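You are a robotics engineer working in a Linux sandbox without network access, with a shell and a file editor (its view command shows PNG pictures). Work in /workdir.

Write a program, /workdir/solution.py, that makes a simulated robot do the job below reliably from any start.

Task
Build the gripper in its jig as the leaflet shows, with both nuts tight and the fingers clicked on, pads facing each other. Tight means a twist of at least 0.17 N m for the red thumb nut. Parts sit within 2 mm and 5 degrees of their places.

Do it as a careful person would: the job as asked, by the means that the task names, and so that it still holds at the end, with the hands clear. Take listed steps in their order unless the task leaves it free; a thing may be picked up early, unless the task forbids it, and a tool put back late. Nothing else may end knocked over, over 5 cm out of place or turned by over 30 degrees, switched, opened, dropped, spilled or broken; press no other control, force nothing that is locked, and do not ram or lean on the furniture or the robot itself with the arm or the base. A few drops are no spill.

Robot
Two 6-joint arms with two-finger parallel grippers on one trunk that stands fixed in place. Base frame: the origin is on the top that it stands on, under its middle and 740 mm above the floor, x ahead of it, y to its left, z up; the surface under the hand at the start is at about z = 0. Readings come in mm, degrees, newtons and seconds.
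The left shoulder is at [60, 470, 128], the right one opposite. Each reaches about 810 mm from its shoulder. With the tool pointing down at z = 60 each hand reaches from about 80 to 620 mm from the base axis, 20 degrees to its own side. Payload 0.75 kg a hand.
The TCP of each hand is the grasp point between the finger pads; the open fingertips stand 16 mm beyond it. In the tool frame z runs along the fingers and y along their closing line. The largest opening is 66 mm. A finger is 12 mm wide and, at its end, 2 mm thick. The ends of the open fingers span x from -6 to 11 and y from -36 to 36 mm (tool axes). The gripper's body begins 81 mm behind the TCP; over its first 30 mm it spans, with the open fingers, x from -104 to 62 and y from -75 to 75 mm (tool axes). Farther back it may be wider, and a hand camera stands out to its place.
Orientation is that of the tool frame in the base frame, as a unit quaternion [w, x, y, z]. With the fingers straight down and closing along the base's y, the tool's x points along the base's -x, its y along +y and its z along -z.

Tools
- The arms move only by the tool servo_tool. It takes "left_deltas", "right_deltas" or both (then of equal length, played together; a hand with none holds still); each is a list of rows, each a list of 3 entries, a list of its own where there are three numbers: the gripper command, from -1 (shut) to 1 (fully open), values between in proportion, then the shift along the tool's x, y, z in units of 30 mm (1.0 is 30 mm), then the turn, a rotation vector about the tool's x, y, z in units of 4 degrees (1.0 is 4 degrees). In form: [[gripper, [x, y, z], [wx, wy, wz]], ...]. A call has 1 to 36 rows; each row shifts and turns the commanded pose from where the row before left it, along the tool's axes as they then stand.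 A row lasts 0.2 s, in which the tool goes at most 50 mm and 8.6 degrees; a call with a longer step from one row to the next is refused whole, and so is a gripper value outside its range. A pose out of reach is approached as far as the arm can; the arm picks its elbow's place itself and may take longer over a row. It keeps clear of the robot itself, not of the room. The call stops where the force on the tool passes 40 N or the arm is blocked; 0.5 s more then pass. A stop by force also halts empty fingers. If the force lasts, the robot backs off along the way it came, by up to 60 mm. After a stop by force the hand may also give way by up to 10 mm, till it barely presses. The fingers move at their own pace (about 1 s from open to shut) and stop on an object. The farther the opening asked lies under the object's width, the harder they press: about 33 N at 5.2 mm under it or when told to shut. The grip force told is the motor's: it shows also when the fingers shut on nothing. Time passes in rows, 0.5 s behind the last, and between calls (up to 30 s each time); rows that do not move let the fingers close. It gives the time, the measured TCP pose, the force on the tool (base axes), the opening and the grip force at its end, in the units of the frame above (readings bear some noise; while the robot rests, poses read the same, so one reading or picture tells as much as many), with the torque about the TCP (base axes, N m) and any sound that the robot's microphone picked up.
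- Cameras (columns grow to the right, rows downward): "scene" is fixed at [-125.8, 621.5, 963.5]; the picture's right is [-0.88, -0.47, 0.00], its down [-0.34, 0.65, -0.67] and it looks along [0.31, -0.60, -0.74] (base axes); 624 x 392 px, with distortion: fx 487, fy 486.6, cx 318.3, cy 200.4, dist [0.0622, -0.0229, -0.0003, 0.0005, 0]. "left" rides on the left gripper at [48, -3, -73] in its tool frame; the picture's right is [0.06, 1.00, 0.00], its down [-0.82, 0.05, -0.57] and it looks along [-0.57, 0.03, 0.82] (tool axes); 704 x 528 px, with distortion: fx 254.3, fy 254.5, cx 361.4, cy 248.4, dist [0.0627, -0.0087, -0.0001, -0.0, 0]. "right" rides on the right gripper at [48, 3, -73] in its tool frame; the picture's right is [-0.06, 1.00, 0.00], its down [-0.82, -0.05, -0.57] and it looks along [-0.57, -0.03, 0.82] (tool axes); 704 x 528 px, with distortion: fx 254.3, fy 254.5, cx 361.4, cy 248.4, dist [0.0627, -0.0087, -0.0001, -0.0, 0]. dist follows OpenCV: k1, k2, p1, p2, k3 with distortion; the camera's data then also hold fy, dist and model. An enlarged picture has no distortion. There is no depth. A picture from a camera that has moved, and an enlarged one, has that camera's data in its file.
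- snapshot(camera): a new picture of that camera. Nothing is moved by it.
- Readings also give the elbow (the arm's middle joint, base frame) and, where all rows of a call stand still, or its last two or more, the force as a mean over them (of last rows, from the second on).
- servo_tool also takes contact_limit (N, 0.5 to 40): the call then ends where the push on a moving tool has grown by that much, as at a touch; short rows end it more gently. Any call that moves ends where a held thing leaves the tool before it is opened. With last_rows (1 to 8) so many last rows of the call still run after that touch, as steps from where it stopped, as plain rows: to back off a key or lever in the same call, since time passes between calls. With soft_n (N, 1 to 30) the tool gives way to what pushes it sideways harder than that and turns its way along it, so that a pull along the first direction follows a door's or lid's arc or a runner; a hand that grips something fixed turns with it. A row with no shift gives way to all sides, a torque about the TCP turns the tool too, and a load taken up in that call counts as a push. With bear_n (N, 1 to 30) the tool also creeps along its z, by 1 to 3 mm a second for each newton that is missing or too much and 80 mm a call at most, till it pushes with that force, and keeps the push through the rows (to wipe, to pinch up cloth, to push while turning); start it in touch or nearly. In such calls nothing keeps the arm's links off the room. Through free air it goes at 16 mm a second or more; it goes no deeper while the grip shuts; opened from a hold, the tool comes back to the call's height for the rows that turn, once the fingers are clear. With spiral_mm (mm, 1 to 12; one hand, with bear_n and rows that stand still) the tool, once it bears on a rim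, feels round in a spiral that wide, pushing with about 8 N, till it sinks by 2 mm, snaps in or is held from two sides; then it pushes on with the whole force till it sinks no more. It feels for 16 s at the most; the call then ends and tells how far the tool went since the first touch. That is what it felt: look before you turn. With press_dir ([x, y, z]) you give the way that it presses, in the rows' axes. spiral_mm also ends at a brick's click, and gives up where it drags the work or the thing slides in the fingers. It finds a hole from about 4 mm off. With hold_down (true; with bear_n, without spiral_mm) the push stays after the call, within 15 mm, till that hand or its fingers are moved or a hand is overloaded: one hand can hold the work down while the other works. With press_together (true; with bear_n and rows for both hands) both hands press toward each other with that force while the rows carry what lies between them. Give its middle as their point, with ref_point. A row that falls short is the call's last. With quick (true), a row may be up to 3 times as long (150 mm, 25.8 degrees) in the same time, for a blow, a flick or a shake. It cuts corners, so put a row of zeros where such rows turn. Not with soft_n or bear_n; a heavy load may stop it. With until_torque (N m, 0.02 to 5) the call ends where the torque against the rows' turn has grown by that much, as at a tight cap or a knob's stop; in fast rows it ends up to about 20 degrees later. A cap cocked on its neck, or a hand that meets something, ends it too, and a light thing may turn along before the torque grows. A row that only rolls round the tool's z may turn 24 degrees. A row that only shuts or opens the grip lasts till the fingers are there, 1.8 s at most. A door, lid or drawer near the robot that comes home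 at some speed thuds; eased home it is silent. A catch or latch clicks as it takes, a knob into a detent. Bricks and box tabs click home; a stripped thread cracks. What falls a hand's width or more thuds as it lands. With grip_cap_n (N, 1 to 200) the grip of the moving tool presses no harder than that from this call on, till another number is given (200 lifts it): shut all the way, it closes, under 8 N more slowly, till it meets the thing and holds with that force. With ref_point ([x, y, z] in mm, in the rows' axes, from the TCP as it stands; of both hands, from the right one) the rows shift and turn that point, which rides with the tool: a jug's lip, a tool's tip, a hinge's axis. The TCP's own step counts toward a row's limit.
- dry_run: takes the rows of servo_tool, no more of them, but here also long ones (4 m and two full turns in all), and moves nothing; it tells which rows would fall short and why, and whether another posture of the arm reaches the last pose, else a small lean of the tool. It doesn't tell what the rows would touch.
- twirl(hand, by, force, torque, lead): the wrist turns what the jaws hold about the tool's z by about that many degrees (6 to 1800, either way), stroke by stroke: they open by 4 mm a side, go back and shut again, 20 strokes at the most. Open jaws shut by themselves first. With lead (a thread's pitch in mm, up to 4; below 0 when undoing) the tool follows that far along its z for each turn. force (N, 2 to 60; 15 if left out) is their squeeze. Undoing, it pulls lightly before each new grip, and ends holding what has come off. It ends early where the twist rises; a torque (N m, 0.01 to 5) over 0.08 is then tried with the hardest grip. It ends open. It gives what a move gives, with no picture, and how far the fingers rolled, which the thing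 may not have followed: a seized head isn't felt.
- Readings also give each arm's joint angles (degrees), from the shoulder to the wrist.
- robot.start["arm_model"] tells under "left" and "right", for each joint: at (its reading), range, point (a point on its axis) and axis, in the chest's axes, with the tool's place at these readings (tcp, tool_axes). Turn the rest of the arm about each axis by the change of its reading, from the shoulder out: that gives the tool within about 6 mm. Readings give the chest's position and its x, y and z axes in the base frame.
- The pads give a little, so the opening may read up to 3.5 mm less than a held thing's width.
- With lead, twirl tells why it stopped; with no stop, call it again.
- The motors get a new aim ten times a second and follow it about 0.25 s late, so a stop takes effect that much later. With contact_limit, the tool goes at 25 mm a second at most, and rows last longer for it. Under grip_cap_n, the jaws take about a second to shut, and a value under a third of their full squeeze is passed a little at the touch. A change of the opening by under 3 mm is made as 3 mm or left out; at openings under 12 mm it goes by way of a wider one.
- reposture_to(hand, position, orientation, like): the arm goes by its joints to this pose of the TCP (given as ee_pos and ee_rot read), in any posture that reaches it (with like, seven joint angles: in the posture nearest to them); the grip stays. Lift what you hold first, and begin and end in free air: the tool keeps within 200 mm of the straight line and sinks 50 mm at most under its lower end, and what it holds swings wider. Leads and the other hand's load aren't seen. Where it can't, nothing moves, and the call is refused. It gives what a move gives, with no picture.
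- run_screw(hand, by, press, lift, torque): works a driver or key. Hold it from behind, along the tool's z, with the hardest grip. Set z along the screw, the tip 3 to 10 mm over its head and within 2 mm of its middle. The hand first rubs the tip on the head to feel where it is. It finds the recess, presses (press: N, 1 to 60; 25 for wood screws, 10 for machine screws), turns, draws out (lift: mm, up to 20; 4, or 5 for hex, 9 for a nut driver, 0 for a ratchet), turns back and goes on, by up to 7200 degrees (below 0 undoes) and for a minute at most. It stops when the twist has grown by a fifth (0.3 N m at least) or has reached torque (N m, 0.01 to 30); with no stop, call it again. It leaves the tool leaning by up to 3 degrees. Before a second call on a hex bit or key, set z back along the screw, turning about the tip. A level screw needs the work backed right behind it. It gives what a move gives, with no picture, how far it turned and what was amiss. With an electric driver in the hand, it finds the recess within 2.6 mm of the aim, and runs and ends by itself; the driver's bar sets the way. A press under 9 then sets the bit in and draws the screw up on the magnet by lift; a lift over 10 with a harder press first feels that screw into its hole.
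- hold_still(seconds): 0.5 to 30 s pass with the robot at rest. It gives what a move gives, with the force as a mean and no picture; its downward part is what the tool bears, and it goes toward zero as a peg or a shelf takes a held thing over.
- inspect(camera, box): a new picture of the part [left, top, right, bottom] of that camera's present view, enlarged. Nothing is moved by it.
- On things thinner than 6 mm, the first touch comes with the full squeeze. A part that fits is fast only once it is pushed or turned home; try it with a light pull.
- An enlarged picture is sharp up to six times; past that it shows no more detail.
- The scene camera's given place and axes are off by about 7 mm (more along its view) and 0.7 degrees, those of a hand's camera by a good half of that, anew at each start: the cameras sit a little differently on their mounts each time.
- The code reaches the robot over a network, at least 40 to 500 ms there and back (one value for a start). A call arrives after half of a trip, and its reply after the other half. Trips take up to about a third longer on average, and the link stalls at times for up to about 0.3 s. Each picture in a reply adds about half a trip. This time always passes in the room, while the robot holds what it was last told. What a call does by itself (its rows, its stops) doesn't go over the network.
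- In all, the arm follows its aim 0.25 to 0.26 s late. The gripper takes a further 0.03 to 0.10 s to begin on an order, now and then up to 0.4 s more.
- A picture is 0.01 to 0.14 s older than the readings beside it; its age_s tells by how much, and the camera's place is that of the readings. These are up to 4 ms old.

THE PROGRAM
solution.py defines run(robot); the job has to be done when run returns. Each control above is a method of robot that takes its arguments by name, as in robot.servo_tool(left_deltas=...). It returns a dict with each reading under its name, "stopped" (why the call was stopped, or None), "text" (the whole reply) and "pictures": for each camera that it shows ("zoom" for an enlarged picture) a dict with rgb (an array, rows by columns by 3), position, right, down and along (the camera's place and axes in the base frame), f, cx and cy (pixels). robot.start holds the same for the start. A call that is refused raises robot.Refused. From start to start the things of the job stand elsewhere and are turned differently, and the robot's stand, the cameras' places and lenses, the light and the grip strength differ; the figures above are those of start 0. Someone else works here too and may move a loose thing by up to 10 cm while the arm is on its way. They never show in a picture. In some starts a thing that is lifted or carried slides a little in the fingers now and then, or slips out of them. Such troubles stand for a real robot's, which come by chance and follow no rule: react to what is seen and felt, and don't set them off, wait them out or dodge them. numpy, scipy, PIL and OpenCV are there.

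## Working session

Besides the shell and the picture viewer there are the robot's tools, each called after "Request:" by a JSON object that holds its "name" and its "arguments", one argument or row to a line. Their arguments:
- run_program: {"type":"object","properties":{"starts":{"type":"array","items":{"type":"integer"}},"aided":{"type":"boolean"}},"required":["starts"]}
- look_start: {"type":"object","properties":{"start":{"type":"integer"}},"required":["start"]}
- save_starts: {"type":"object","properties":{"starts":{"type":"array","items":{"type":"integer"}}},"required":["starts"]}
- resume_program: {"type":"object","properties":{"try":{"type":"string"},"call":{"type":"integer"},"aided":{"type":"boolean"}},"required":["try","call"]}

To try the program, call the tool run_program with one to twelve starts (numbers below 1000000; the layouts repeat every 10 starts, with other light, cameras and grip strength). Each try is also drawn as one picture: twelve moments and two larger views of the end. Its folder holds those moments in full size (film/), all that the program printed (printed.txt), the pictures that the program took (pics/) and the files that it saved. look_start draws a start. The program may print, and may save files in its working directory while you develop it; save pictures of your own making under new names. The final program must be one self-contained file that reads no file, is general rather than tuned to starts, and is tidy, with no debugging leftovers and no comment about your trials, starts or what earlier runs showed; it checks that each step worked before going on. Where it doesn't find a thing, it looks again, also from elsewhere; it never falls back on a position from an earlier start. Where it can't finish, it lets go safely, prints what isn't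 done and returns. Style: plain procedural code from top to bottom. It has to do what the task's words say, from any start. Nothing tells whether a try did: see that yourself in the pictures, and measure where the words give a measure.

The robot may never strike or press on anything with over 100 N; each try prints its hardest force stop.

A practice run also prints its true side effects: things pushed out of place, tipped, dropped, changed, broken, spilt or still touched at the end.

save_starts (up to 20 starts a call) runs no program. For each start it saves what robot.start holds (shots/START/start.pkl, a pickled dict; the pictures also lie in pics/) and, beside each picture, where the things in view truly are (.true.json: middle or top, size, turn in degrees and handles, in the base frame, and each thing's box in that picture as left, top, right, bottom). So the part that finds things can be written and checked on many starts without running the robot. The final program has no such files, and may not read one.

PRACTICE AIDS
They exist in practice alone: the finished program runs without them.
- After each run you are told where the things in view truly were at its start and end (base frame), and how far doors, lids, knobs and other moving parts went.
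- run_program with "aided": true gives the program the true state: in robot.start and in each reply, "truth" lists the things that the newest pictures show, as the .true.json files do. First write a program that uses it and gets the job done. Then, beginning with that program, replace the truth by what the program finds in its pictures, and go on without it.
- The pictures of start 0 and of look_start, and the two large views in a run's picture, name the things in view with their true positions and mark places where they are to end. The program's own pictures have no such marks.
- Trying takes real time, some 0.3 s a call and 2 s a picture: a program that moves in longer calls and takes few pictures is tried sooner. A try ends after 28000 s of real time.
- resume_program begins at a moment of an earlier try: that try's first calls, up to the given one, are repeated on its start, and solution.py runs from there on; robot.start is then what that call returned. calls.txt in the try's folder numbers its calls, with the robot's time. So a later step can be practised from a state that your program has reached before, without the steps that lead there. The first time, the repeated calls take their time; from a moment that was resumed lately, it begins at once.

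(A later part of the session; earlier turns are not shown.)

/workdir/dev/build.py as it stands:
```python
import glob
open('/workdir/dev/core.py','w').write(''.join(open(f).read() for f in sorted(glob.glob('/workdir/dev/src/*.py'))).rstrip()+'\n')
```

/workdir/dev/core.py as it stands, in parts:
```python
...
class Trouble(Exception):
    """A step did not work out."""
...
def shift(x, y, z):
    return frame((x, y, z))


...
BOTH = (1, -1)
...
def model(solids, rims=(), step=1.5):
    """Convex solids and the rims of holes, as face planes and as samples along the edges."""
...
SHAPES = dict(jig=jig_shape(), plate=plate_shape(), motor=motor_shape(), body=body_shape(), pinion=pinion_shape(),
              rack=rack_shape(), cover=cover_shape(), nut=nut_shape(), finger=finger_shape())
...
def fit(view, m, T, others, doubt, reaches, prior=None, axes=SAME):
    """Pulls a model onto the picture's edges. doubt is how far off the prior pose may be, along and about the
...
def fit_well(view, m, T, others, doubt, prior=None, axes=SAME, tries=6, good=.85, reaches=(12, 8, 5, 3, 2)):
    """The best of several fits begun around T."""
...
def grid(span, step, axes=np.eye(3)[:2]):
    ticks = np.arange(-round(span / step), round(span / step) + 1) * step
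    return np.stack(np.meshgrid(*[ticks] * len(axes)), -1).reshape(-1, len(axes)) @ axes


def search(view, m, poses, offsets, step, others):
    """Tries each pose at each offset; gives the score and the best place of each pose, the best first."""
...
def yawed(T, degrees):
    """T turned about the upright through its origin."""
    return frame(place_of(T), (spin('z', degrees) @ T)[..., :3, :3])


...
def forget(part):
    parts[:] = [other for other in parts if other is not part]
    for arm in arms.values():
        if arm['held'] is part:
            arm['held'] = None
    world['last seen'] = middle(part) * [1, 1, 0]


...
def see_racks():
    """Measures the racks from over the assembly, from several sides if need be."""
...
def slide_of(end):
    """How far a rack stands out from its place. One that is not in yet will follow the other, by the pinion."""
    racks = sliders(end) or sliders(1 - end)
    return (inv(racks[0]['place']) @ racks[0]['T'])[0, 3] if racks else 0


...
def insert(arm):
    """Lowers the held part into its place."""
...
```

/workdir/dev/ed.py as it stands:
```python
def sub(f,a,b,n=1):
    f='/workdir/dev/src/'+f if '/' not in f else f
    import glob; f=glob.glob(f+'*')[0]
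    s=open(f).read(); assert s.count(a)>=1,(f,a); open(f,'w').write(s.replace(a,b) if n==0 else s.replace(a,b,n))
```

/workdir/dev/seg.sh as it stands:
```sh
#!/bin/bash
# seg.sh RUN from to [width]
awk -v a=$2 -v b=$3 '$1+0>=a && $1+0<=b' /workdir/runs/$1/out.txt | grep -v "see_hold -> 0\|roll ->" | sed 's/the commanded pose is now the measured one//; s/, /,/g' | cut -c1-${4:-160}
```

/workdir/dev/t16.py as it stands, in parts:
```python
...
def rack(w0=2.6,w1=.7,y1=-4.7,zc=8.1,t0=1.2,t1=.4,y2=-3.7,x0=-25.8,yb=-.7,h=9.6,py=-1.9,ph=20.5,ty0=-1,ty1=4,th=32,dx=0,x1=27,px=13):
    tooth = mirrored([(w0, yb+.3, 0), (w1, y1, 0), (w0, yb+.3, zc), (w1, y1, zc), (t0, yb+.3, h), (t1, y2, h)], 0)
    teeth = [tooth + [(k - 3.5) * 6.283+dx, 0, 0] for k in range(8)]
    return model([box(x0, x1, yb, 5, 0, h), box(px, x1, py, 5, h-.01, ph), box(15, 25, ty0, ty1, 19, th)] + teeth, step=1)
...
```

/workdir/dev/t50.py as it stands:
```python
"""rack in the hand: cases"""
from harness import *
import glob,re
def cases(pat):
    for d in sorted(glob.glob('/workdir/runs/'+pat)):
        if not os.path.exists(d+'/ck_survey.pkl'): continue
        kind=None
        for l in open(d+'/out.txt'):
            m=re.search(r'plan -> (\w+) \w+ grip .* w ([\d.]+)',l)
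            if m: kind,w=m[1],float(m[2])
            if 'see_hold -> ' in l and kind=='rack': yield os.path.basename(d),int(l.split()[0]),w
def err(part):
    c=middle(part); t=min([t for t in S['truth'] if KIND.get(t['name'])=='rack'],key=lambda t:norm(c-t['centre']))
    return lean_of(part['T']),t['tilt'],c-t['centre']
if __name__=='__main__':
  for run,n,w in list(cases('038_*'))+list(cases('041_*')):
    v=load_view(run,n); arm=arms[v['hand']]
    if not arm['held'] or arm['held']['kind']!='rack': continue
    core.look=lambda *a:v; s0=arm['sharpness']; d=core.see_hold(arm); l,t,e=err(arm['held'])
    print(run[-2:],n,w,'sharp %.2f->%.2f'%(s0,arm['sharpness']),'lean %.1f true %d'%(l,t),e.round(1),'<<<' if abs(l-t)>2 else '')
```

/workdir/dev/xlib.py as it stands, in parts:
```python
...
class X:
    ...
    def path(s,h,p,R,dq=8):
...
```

View /workdir/v/a.png

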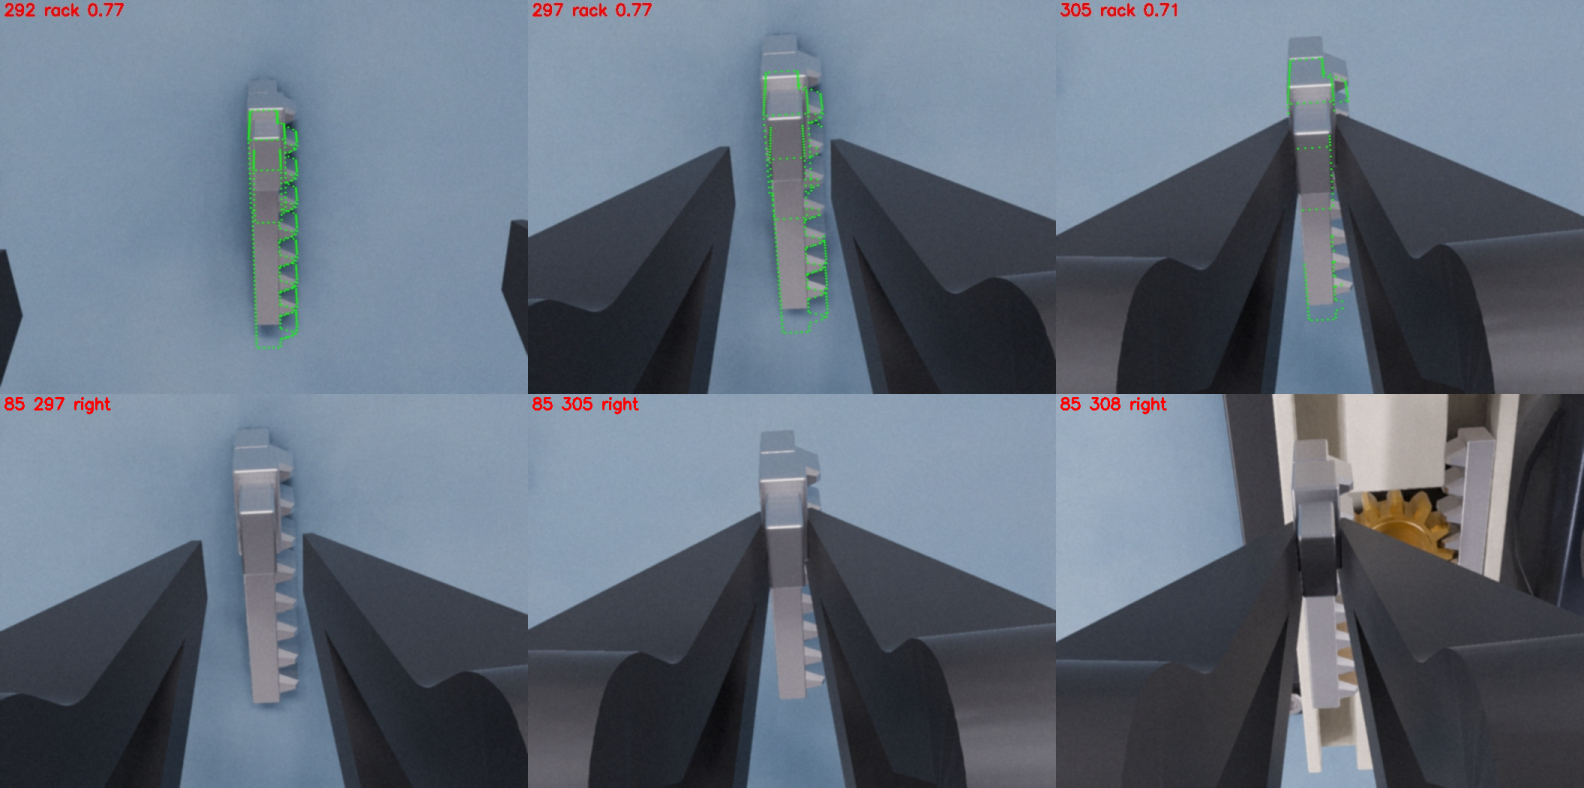

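```bash
cd /workdir/dev; export OPENBLAS_NUM_THREADS=1; cat > /tmp/e8.py <<'EOF'
import sys; sys.path.insert(0,'/workdir/dev')
from ed import sub
sub('b_', """    teeth = [tooth + [(k - 3.5) * 6.283, 0, 0] for k in range(8)]
    return model([box(-25.8, 27, -.7, 5, 0, 9.9), box(13, 27, -2, 5, 9.89, 20.5), box(15, 25, -1, 4, 19, 32)]
                 + teeth, step=1)
""", """    teeth = [tooth + [(k - 3.5) * PITCH, 0, 0] for k in range(8)]
    bar = [box(-25.8, 27, -.7, 5, 0, 9.9), box(13, 27, -2, 5, 9.89, 20.5), box(15, 25, -1, 4, 19, 32)]
    return dict(model(bar + teeth, step=1), lookalikes=[shift(s * PITCH, 0, 0) for s in BOTH])
""")
sub('b_', """def box(x0""", """PITCH = 6.283  # of the racks' teeth


def box(x0""")
sub('c_', '''    """The best of several fits begun around T."""''', '''    """The best of several fits begun around T, and at the poses that look nearly the same."""''')
sub('c_', """    return best


def best_of""", """    rivals = m.get('lookalikes', []) if best[1] < .9 else []
    return best_of([best] + [fit(view, m, best[0] @ step, others, doubt, reaches, prior @ step, axes) for step in rivals])


def best_of""")
sub('j_handle', """              rack=(9, 1.7, 2.8, 3), cover=(1.7, 1.7, 3.2, 2), nut=(2, 2, 3.5, 4), finger=(9, 2.5, 3.5, 5))
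""", """              rack=(9, 1.7, 2.8, 3), cover=(1.7, 1.7, 3.2, 2), nut=(2, 2, 3.5, 4), finger=(9, 2.5, 3.5, 5))
# What share of its edges has to be found for that; dark and shiny parts show fewer.
LEAST_SHARE = dict(plate=.68, motor=.64, body=.74, pinion=.7, rack=.75, cover=.6, nut=.55, finger=.58)
""")
sub('j_handle', """    m, left_at, best = SHAPES[part['kind']], part['T'], .55
""", """    m, left_at, least, best = SHAPES[part['kind']], part['T'], LEAST_SHARE[part['kind']], 0
""")
sub('j_handle', "if quality > max(.55, best - .08):", "if quality > max(least, best - .08):")
sub('j_handle', "    if best == .55:\n", "    if not best:\n")
sub('j_handle', '''    """Measures the racks from over the assembly, from several sides if need be."""''', '''    """Measures the racks from over the assembly, from several sides if need be; gives those that stay in doubt."""''')
sub('j_handle', """        if not unsure:
            return
""", """        if not unsure:
            break
    return unsure
""")
sub('j_handle', """    if part['kind'] == 'rack' and part['end'] == 1:
        see_racks()
        if abs(slide_of(0) - slide_of(1)) > 3.1:
            part['fitted'] = False
            raise Trouble('the racks are a tooth apart')
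""", """    if part['kind'] == 'rack':
        check_mesh(part)


def check_mesh(rack):
    if rack['end'] in see_racks():
        rack['fitted'] = False
        forget(rack)
        raise Trouble('the rack is not down in its track')
    if abs(slide_of(0) - slide_of(1)) > PITCH / 2:
        rack['fitted'] = False
        raise Trouble('the racks are a tooth apart')
""")
sub('j_handle', """    starts = search(view, m, yawed(T, np.arange(-6, 7, 3)), grid(span, 1), 1, others) if span else []
    return fit_well(view, m, starts[0][1] if starts else T, others, doubt, prior=T)[:2]
""", """    found = search(view, m, yawed(T, np.arange(-6, 7, 3)), grid(span, 1), 1, others) if span else []
    starts = [start for _, start in found[:1]] + [T]
    return best_of(fit_well(view, m, start, others, doubt, prior=T) for start in starts)[:2]
""")
EOF
python /tmp/e8.py; python build.py; awk 'length>120{print FILENAME":"FNR": "$0}' core.py; python t50.py > /tmp/t50b.txt; diff /tmp/t50.txt /tmp/t50b.txt; cd ..; dev/seg.sh 041_start83 377 470 175;
```

```text
core.py:353:     return best_of([best] + [fit(view, m, best[0] @ step, others, doubt, reaches, prior @ step, axes) for step in rivals])
115c115
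< 85 322 7.0 sharp 0.80->0.81 lean 0.3 true 11 [ 3.8  2.7 -6.5] <<<
---
> 85 322 7.0 sharp 0.80->0.87 lean 0.6 true 11 [ 3.7  9.  -6.2] <<<
377 745s  misfit -> cover q 0.81 off [0.3,0.2,0.3,-0.1,0.1,0.2] est-truth [-1.2 -1.8 -1. ] yaw 90.0 tilt 0 
377 745s CHECKPOINT cover0 377
378 745s  plan -> nut left grip [-3.5,0.0,7.0,0.0,180.0,0.0] w 22.0 c 1.9 lean 0/0 last True to [74.7,51.9,74.5,0.0,0.0,179.3] cpu 4
378 745s  pick 
385 767s   measure -> q 0.90 d [-2.4,-1.0,-1.6,0.0,-0.2,0.0] est-truth [ 0.1  1.4 -1.7] yaw -12.0 tilt 0 
390 775s   measure -> q 0.03 d [0.3,-0.5,-0.1,0.0,0.0,-0.0] est-truth [-55.6  63.9  -1.7] yaw -12.0 tilt 0 
391 778s   pick TROUBLE the nut has shifted
391 778s  PRINT Trying again: the nut has shifted
391 778s  recover 
393 781s  recover 
397 787s  seek -> nut [-54.0,145.0,7.0] 0.86 lean 0 est-truth [-0.5  1.1 -0. ] yaw -12.0 tilt 0 cpu 4
398 787s  plan -> nut left grip [3.5,0.0,7.0,180.0,0.0,0.0] w 22.0 c 1.9 lean 0/0 last True to [74.7,51.9,74.5,0.0,0.0,-0.7] 
398 787s  pick 
401 798s   measure -> q 0.89 d [-0.1,-0.8,-1.4,-0.1,-0.2,-0.9] est-truth [-0.6  0.3 -1.4] yaw -12.0 tilt 0 
406 804s   measure -> q 0.91 d [0.2,0.1,-0.2,-0.1,-0.2,-0.1] est-truth [-0.5  0.4 -1.6] yaw -12.0 tilt 0 
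407 807s   settle 1 [-0.25,-0.13,-0.12,1.2,-0.57,-0.01]
412 812s      dry: left hand would fall short: row 3,4,5,6,7,8,9,10,11,12,13,14,15,16,17,18,19,20,21,22,23,24,25,26,27,28,29,30,31,32,33 (row 3: the arm would meet the robot's
413 812s      dry: left hand would fall short: row 2,3,4,5,6,7,8,9,10,11,12,13,14,15,16,17,18,19,20,21,22,23,24 (row 2: the arm would meet the robot's body; short by 11.0 mm a
414 812s      dry: left hand would fall short: row 2,3,4,5,6,7,8,9,10,11,12,13,14,15,16,17,18 (row 2: the arm would meet the robot's body; short by 14.0 mm and 19.0 degrees; a
414 812s   free_roll TROUBLE no room to turn the nut
414 812s  PRINT Trying again: no room to turn the nut
414 812s  recover 
418 820s   set_down 
425 829s    settle 3 [-0.68,-0.47,2.97,-0.05,-0.3,0.24]
426 831s    press: short by [-0.8,0.2,0.4] F [1.0,-1.0,4.0] rel [255.83,221.01,-2.22,-0.25,-1.27,-89.06]
429 835s  recover 
430 835s      dry: left hand would fall short: row 3 (row 3: the arm would meet the robot's body; short by 11.0 mm and 0.0 degrees; another posture of the arm reaches the last
430 835s  plan -> nut left grip [3.5,0.0,3.0,180.0,0.0,0.0] w 22.0 c 1.7 lean 0/0 last True to [74.7,51.9,74.5,0.0,0.0,-0.7] cpu 3
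430 835s  pick 
434 842s   measure -> q 0.91 d [0.1,2.0,-2.0,0.0,-0.3,-0.7] est-truth [ 0.1  2.  -2. ] yaw 29.0 tilt 0 
434 842s   pick TROUBLE the nut needs another grip
434 842s  PRINT Trying again: the nut needs another grip
434 842s  recover 
436 845s  recover 
437 845s      dry: left hand would fall short: row 3 (row 3: the arm would meet the robot's body; short by 11.0 mm and 0.0 degrees; another posture of the arm reaches the last
437 845s  plan -> nut left grip [3.5,0.0,7.0,180.0,0.0,0.0] w 22.0 c 1.9 lean 0/0 last True to [74.7,51.9,74.5,0.0,0.0,-0.7] 
437 845s  pick 
440 854s   measure -> q 0.90 d [1.1,0.2,-0.3,0.0,-0.0,1.2] est-truth [ 1.1  2.2 -2.3] yaw 29.0 tilt 0 
445 861s   measure -> q 0.95 d [-0.1,-0.2,-0.2,-0.0,0.0,0.0] est-truth [ 1.   2.  -2.5] yaw 29.0 tilt 0 
446 864s   settle 1 [-0.42,-0.04,0.17,0.63,-0.78,-0.02]
457 879s  anchor -> q 0.68 fix [-0.7,-0.4,-0.2,-0.1,-0.2,0.1] 
464 893s  settle 6 [-0.37,-0.26,4.05,-0.09,-0.22,-0.08]
466 896s  press: short by [-0.5,-1.2,4.2] F [1.0,7.0,6.0] rel [52.76,0.52,81.13,-0.8,-0.08,162.89]
467 902s   press: short by [-0.5,-0.9,3.9] F [1.0,9.0,6.0] rel [52.48,0.58,81.0,-1.15,-0.43,162.9]
467 902s  stir -> 1.5 F [1.0,9.0,6.0] rel [52.48,0.58,81.0,-1.15,-0.43,162.9] 
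```

```bash
cd /workdir; dev/seg.sh 041_start84 415 470 190; echo; dev/seg.sh 041_start87 86 160 190 | grep -v "dry: .*would meet the robot's body" 
```

```text
415 757s   note_slide -> end 1 by -0.1 now 0.3 est-truth [-1.4 -2.1 -0.3] yaw 90.0 tilt 0 
415 757s CHECKPOINT rack1 415
416 757s      dry: right hand would fall short: row 5,6,7 (row 5: the arm would meet the robot's body; short by 20.0 mm and 0.0 degrees; no clear posture reaches the last pose from here; it 
417 757s      dry: right hand would fall short: row 5,6,7 (row 5: the arm would meet the robot's body; short by 20.0 mm and 0.0 degrees; no clear posture reaches the last pose from here; it 
418 757s      dry: right hand would fall short: row 6,7 (row 6: the arm would meet the robot's body; short by 7.0 mm and 0.0 degrees; no clear posture reaches the last pose from here; it doe
419 757s      dry: right hand would fall short: row 6,7 (row 6: the arm would meet the robot's body; short by 7.0 mm and 0.0 degrees; no clear posture reaches the last pose from here; it doe
420 757s      dry: right hand would fall short: row 6,7 (row 6: the arm would meet the robot's body; short by 19.0 mm and 0.0 degrees; no clear posture reaches the last pose from here; it do
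421 757s      dry: right hand would fall short: row 6,7 (row 6: the arm would meet the robot's body; short by 19.0 mm and 0.0 degrees; no clear posture reaches the last pose from here; it do
422 757s      dry: right hand would fall short: row 5,6,7 (row 5: the arm would meet the robot's body; short by 21.0 mm and 1.0 degrees; no clear posture reaches the last pose from here; it 
423 757s      dry: right hand would fall short: row 5,6,7 (row 5: the arm would meet the robot's body; short by 21.0 mm and 1.0 degrees; no clear posture reaches the last pose from here; it 
424 757s      dry: right hand would fall short: row 5,6,7 (row 5: the arm would meet the robot's body; short by 20.0 mm and 1.0 degrees; no clear posture reaches the last pose from here; it 
425 757s      dry: right hand would fall short: row 5,6,7 (row 5: the arm would meet the robot's body; short by 20.0 mm and 1.0 degrees; no clear posture reaches the last pose from here; it 
426 757s      dry: right hand would fall short: row 5,6,7 (row 5: the arm would meet the robot's body; short by 18.0 mm and 0.0 degrees; no clear posture reaches the last pose from here; it 
427 757s      dry: right hand would fall short: row 5,6,7 (row 5: the arm would meet the robot's body; short by 18.0 mm and 0.0 degrees; no clear posture reaches the last pose from here; it 
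428 757s      dry: right hand would fall short: row 7 (row 7: the arm would meet the robot's body; short by 19.0 mm and 0.0 degrees; no clear posture reaches the last pose from here; it does
429 757s      dry: right hand would fall short: row 7 (row 7: the arm would meet the robot's body; short by 19.0 mm and 0.0 degrees; no clear posture reaches the last pose from here; it does
430 757s      dry: right hand would fall short: row 7 (row 7: the arm would meet the robot's body; short by 17.0 mm and 0.0 degrees; no clear posture reaches the last pose from here; it does
431 757s      dry: right hand would fall short: row 7 (row 7: the arm would meet the robot's body; short by 17.0 mm and 0.0 degrees; no clear posture reaches the last pose from here; it does
432 757s      dry: right hand would fall short: row 5,6,7 (row 5: the arm would meet the robot's body; short by 17.0 mm and 0.0 degrees; no clear posture reaches the last pose from here; it 
433 757s      dry: right hand would fall short: row 5,6,7 (row 5: the arm would meet the robot's body; short by 17.0 mm and 0.0 degrees; no clear posture reaches the last pose from here; it 
434 757s  plan -> cover right grip [-36.2,0.0,5.0,179.0,0.0,18.8] w 48.0 c 5.1 lean 12/12 last True to [173.5,-52.2,67.0,-0.0,-0.0,-90.1] cpu 8
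434 757s  pick 
437 775s   measure -> q 0.84 d [0.4,1.0,0.1,-0.4,-0.1,0.1] est-truth [-3.6 -2.2 -1.2] yaw -91.0 tilt 0 
441 781s      ! servo_tool None ["right hand out of reach,approached as far as the arm can: row 4 (row 4: the arm would meet the robot's body; short by 5.0 mm and 0.0 degrees)"]
442 782s   pick TROUBLE the arm fell short
442 782s  PRINT Trying again: the arm fell short
442 782s  recover 
442 782s  recover 
446 786s      dry: right hand would fall short: row 5,6,7 (row 5: the arm would meet the robot's body; short by 19.0 mm and 0.0 degrees; no clear posture reaches the last pose from here; it 
447 786s      dry: right hand would fall short: row 5,6,7 (row 5: the arm would meet the robot's body; short by 19.0 mm and 0.0 degrees; no clear posture reaches the last pose from here; it 
448 786s      dry: right hand would fall short: row 3,4,5,6,7 (row 3: the arm would meet the robot's body; short by 4.0 mm and 23.0 degrees; no clear posture reaches the last pose from here;
449 786s      dry: right hand would fall short: row 3,4,5,6,7 (row 3: the arm would meet the robot's body; short by 4.0 mm and 23.0 degrees; no clear posture reaches the last pose from here;
450 786s      dry: right hand would fall short: row 6,7 (row 6: the arm would meet the robot's body; short by 7.0 mm and 0.0 degrees; no clear posture reaches the last pose from here; it doe
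451 786s      dry: right hand would fall short: row 6,7 (row 6: the arm would meet the robot's body; short by 7.0 mm and 0.0 degrees; no clear posture reaches the last pose from here; it doe
452 786s      dry: right hand would fall short: row 6,7 (row 6: the arm would meet the robot's body; short by 20.0 mm and 0.0 degrees; no clear posture reaches the last pose from here; it do
453 786s      dry: right hand would fall short: row 6,7 (row 6: the arm would meet the robot's body; short by 20.0 mm and 0.0 degrees; no clear posture reaches the last pose from here; it do
454 786s      dry: right hand would fall short: row 3,4,5,6,7 (row 3: the arm would meet the robot's body; short by 3.0 mm and 17.0 degrees; no clear posture reaches the last pose from here;
455 786s      dry: right hand would fall short: row 3,4,5,6,7 (row 3: the arm would meet the robot's body; short by 3.0 mm and 17.0 degrees; no clear posture reaches the last pose from here;
456 786s      dry: right hand would fall short: row 5,6,7 (row 5: the arm would meet the robot's body; short by 13.0 mm and 0.0 degrees; no clear posture reaches the last pose from here; it 
457 786s      dry: right hand would fall short: row 5,6,7 (row 5: the arm would meet the robot's body; short by 13.0 mm and 0.0 degrees; no clear posture reaches the last pose from here; it 
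458 786s      dry: right hand would fall short: row 7 (row 7: the arm would meet the robot's body; short by 18.0 mm and 0.0 degrees; no clear posture reaches the last pose from here; it does
459 786s      dry: right hand would fall short: row 7 (row 7: the arm would meet the robot's body; short by 18.0 mm and 0.0 degrees; no clear posture reaches the last pose from here; it does
460 786s      dry: right hand would fall short: row 7 (row 7: the arm would meet the robot's body; short by 18.0 mm and 0.0 degrees; no clear posture reaches the last pose from here; it does
461 786s      dry: right hand would fall short: row 7 (row 7: the arm would meet the robot's body; short by 18.0 mm and 0.0 degrees; no clear posture reaches the last pose from here; it does
462 786s      dry: right hand would fall short: row 5,6,7 (row 5: the arm would meet the robot's body; short by 18.0 mm and 0.0 degrees; no clear posture reaches the last pose from here; it 
463 786s  plan -> cover right grip [36.2,0.0,5.0,-0.0,-168.0,-0.0] w 48.0 c 5.1 lean 12/12 last True to [173.5,-52.2,67.0,0.0,0.0,89.9] cpu 9
463 786s  pick 
467 798s   measure -> q 0.81 d [0.0,0.1,0.1,-0.3,0.0,-0.0] est-truth [-3.5 -2.1 -1.1] yaw -91.0 tilt 0 

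86 232s   confirm -> 0.85 
86 232s  seek -> rack [-7.0,-88.0,16.0] 0.85 lean 0 est-truth [-1.7 -0.4 -0.1] yaw 141.0 tilt 0 cpu 27
86 232s CHECKPOINT survey 86
86 232s  plan -> nut left grip [-2.0,0.0,2.4,0.0,168.0,0.0] w 22.0 c 1.7 lean 12/12 last False to [84.0,208.0,0.0,0.0,0.0,30.0] cpu 8
86 232s hemmed_in -> nut False cpu 8
90 232s  plan -> rack right grip [19.3,1.5,12.6,-179.0,-0.0,18.8] w 7.0 c 1.3 lean 12/12 last False to [219.4,-63.8,0.0,0.0,0.0,-30.0] cpu 6
90 232s hemmed_in -> rack False cpu 6
120 232s   plan TROUBLE no clear way for the hand
120 232s  PRINT Trying again: no clear way for the hand
120 232s  recover 
120 232s  recover 
152 232s  plan -> plate left grip [53.0,2.4,44.5,-114.0,-114.0,-24.2] w 5.8 c 12.4 lean 24/24 last True to [73.9,-0.8,10.0,0.0,0.0,89.8] cpu 14
152 232s  pick 
155 317s   measure -> q 0.88 d [-0.5,0.7,0.6,-0.0,0.3,0.1] est-truth [-1.7 -0.8  0.6] yaw -37.0 tilt 0 
160 325s   measure -> q 0.87 d [0.2,-0.1,0.1,0.0,-0.0,0.0] est-truth [-1.5 -0.9  0.7] yaw -37.0 tilt 0 
```

```bash
cd /workdir; ls dev/src; wc -l dev/src/*.py; awk 'length>120 {print FILENAME": "FNR}' dev/src/*.py; cat solution.py; ls runs | tail -20
```

```text
a_frames.py
b_shapes.py
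c_vision.py
d_arm.py
e_look.py
f_find.py
g_move.py
h_plan.py
i_survey.py
j_handle.py
j_nuts.py
j_ofingers.py
k_run.py
   83 dev/src/a_frames.py
  168 dev/src/b_shapes.py
  153 dev/src/c_vision.py
   99 dev/src/d_arm.py
   81 dev/src/e_look.py
  238 dev/src/f_find.py
  224 dev/src/g_move.py
  197 dev/src/h_plan.py
  165 dev/src/i_survey.py
  346 dev/src/j_handle.py
   88 dev/src/j_nuts.py
   48 dev/src/j_ofingers.py
  193 dev/src/k_run.py
 2083 total
dev/src/c_vision.py: 102
import sys
sys.path.insert(0,'/workdir/dev/frozen')
from harness import full as run
038_start62
038_start63
038_start64
038_start65
038_start66
038_start67
038_start68
038_start69
038_start72
038_start78
039_start61
040_start66
041_start80
041_start81
041_start82
041_start83
041_start84
041_start85
041_start86
041_start87
```

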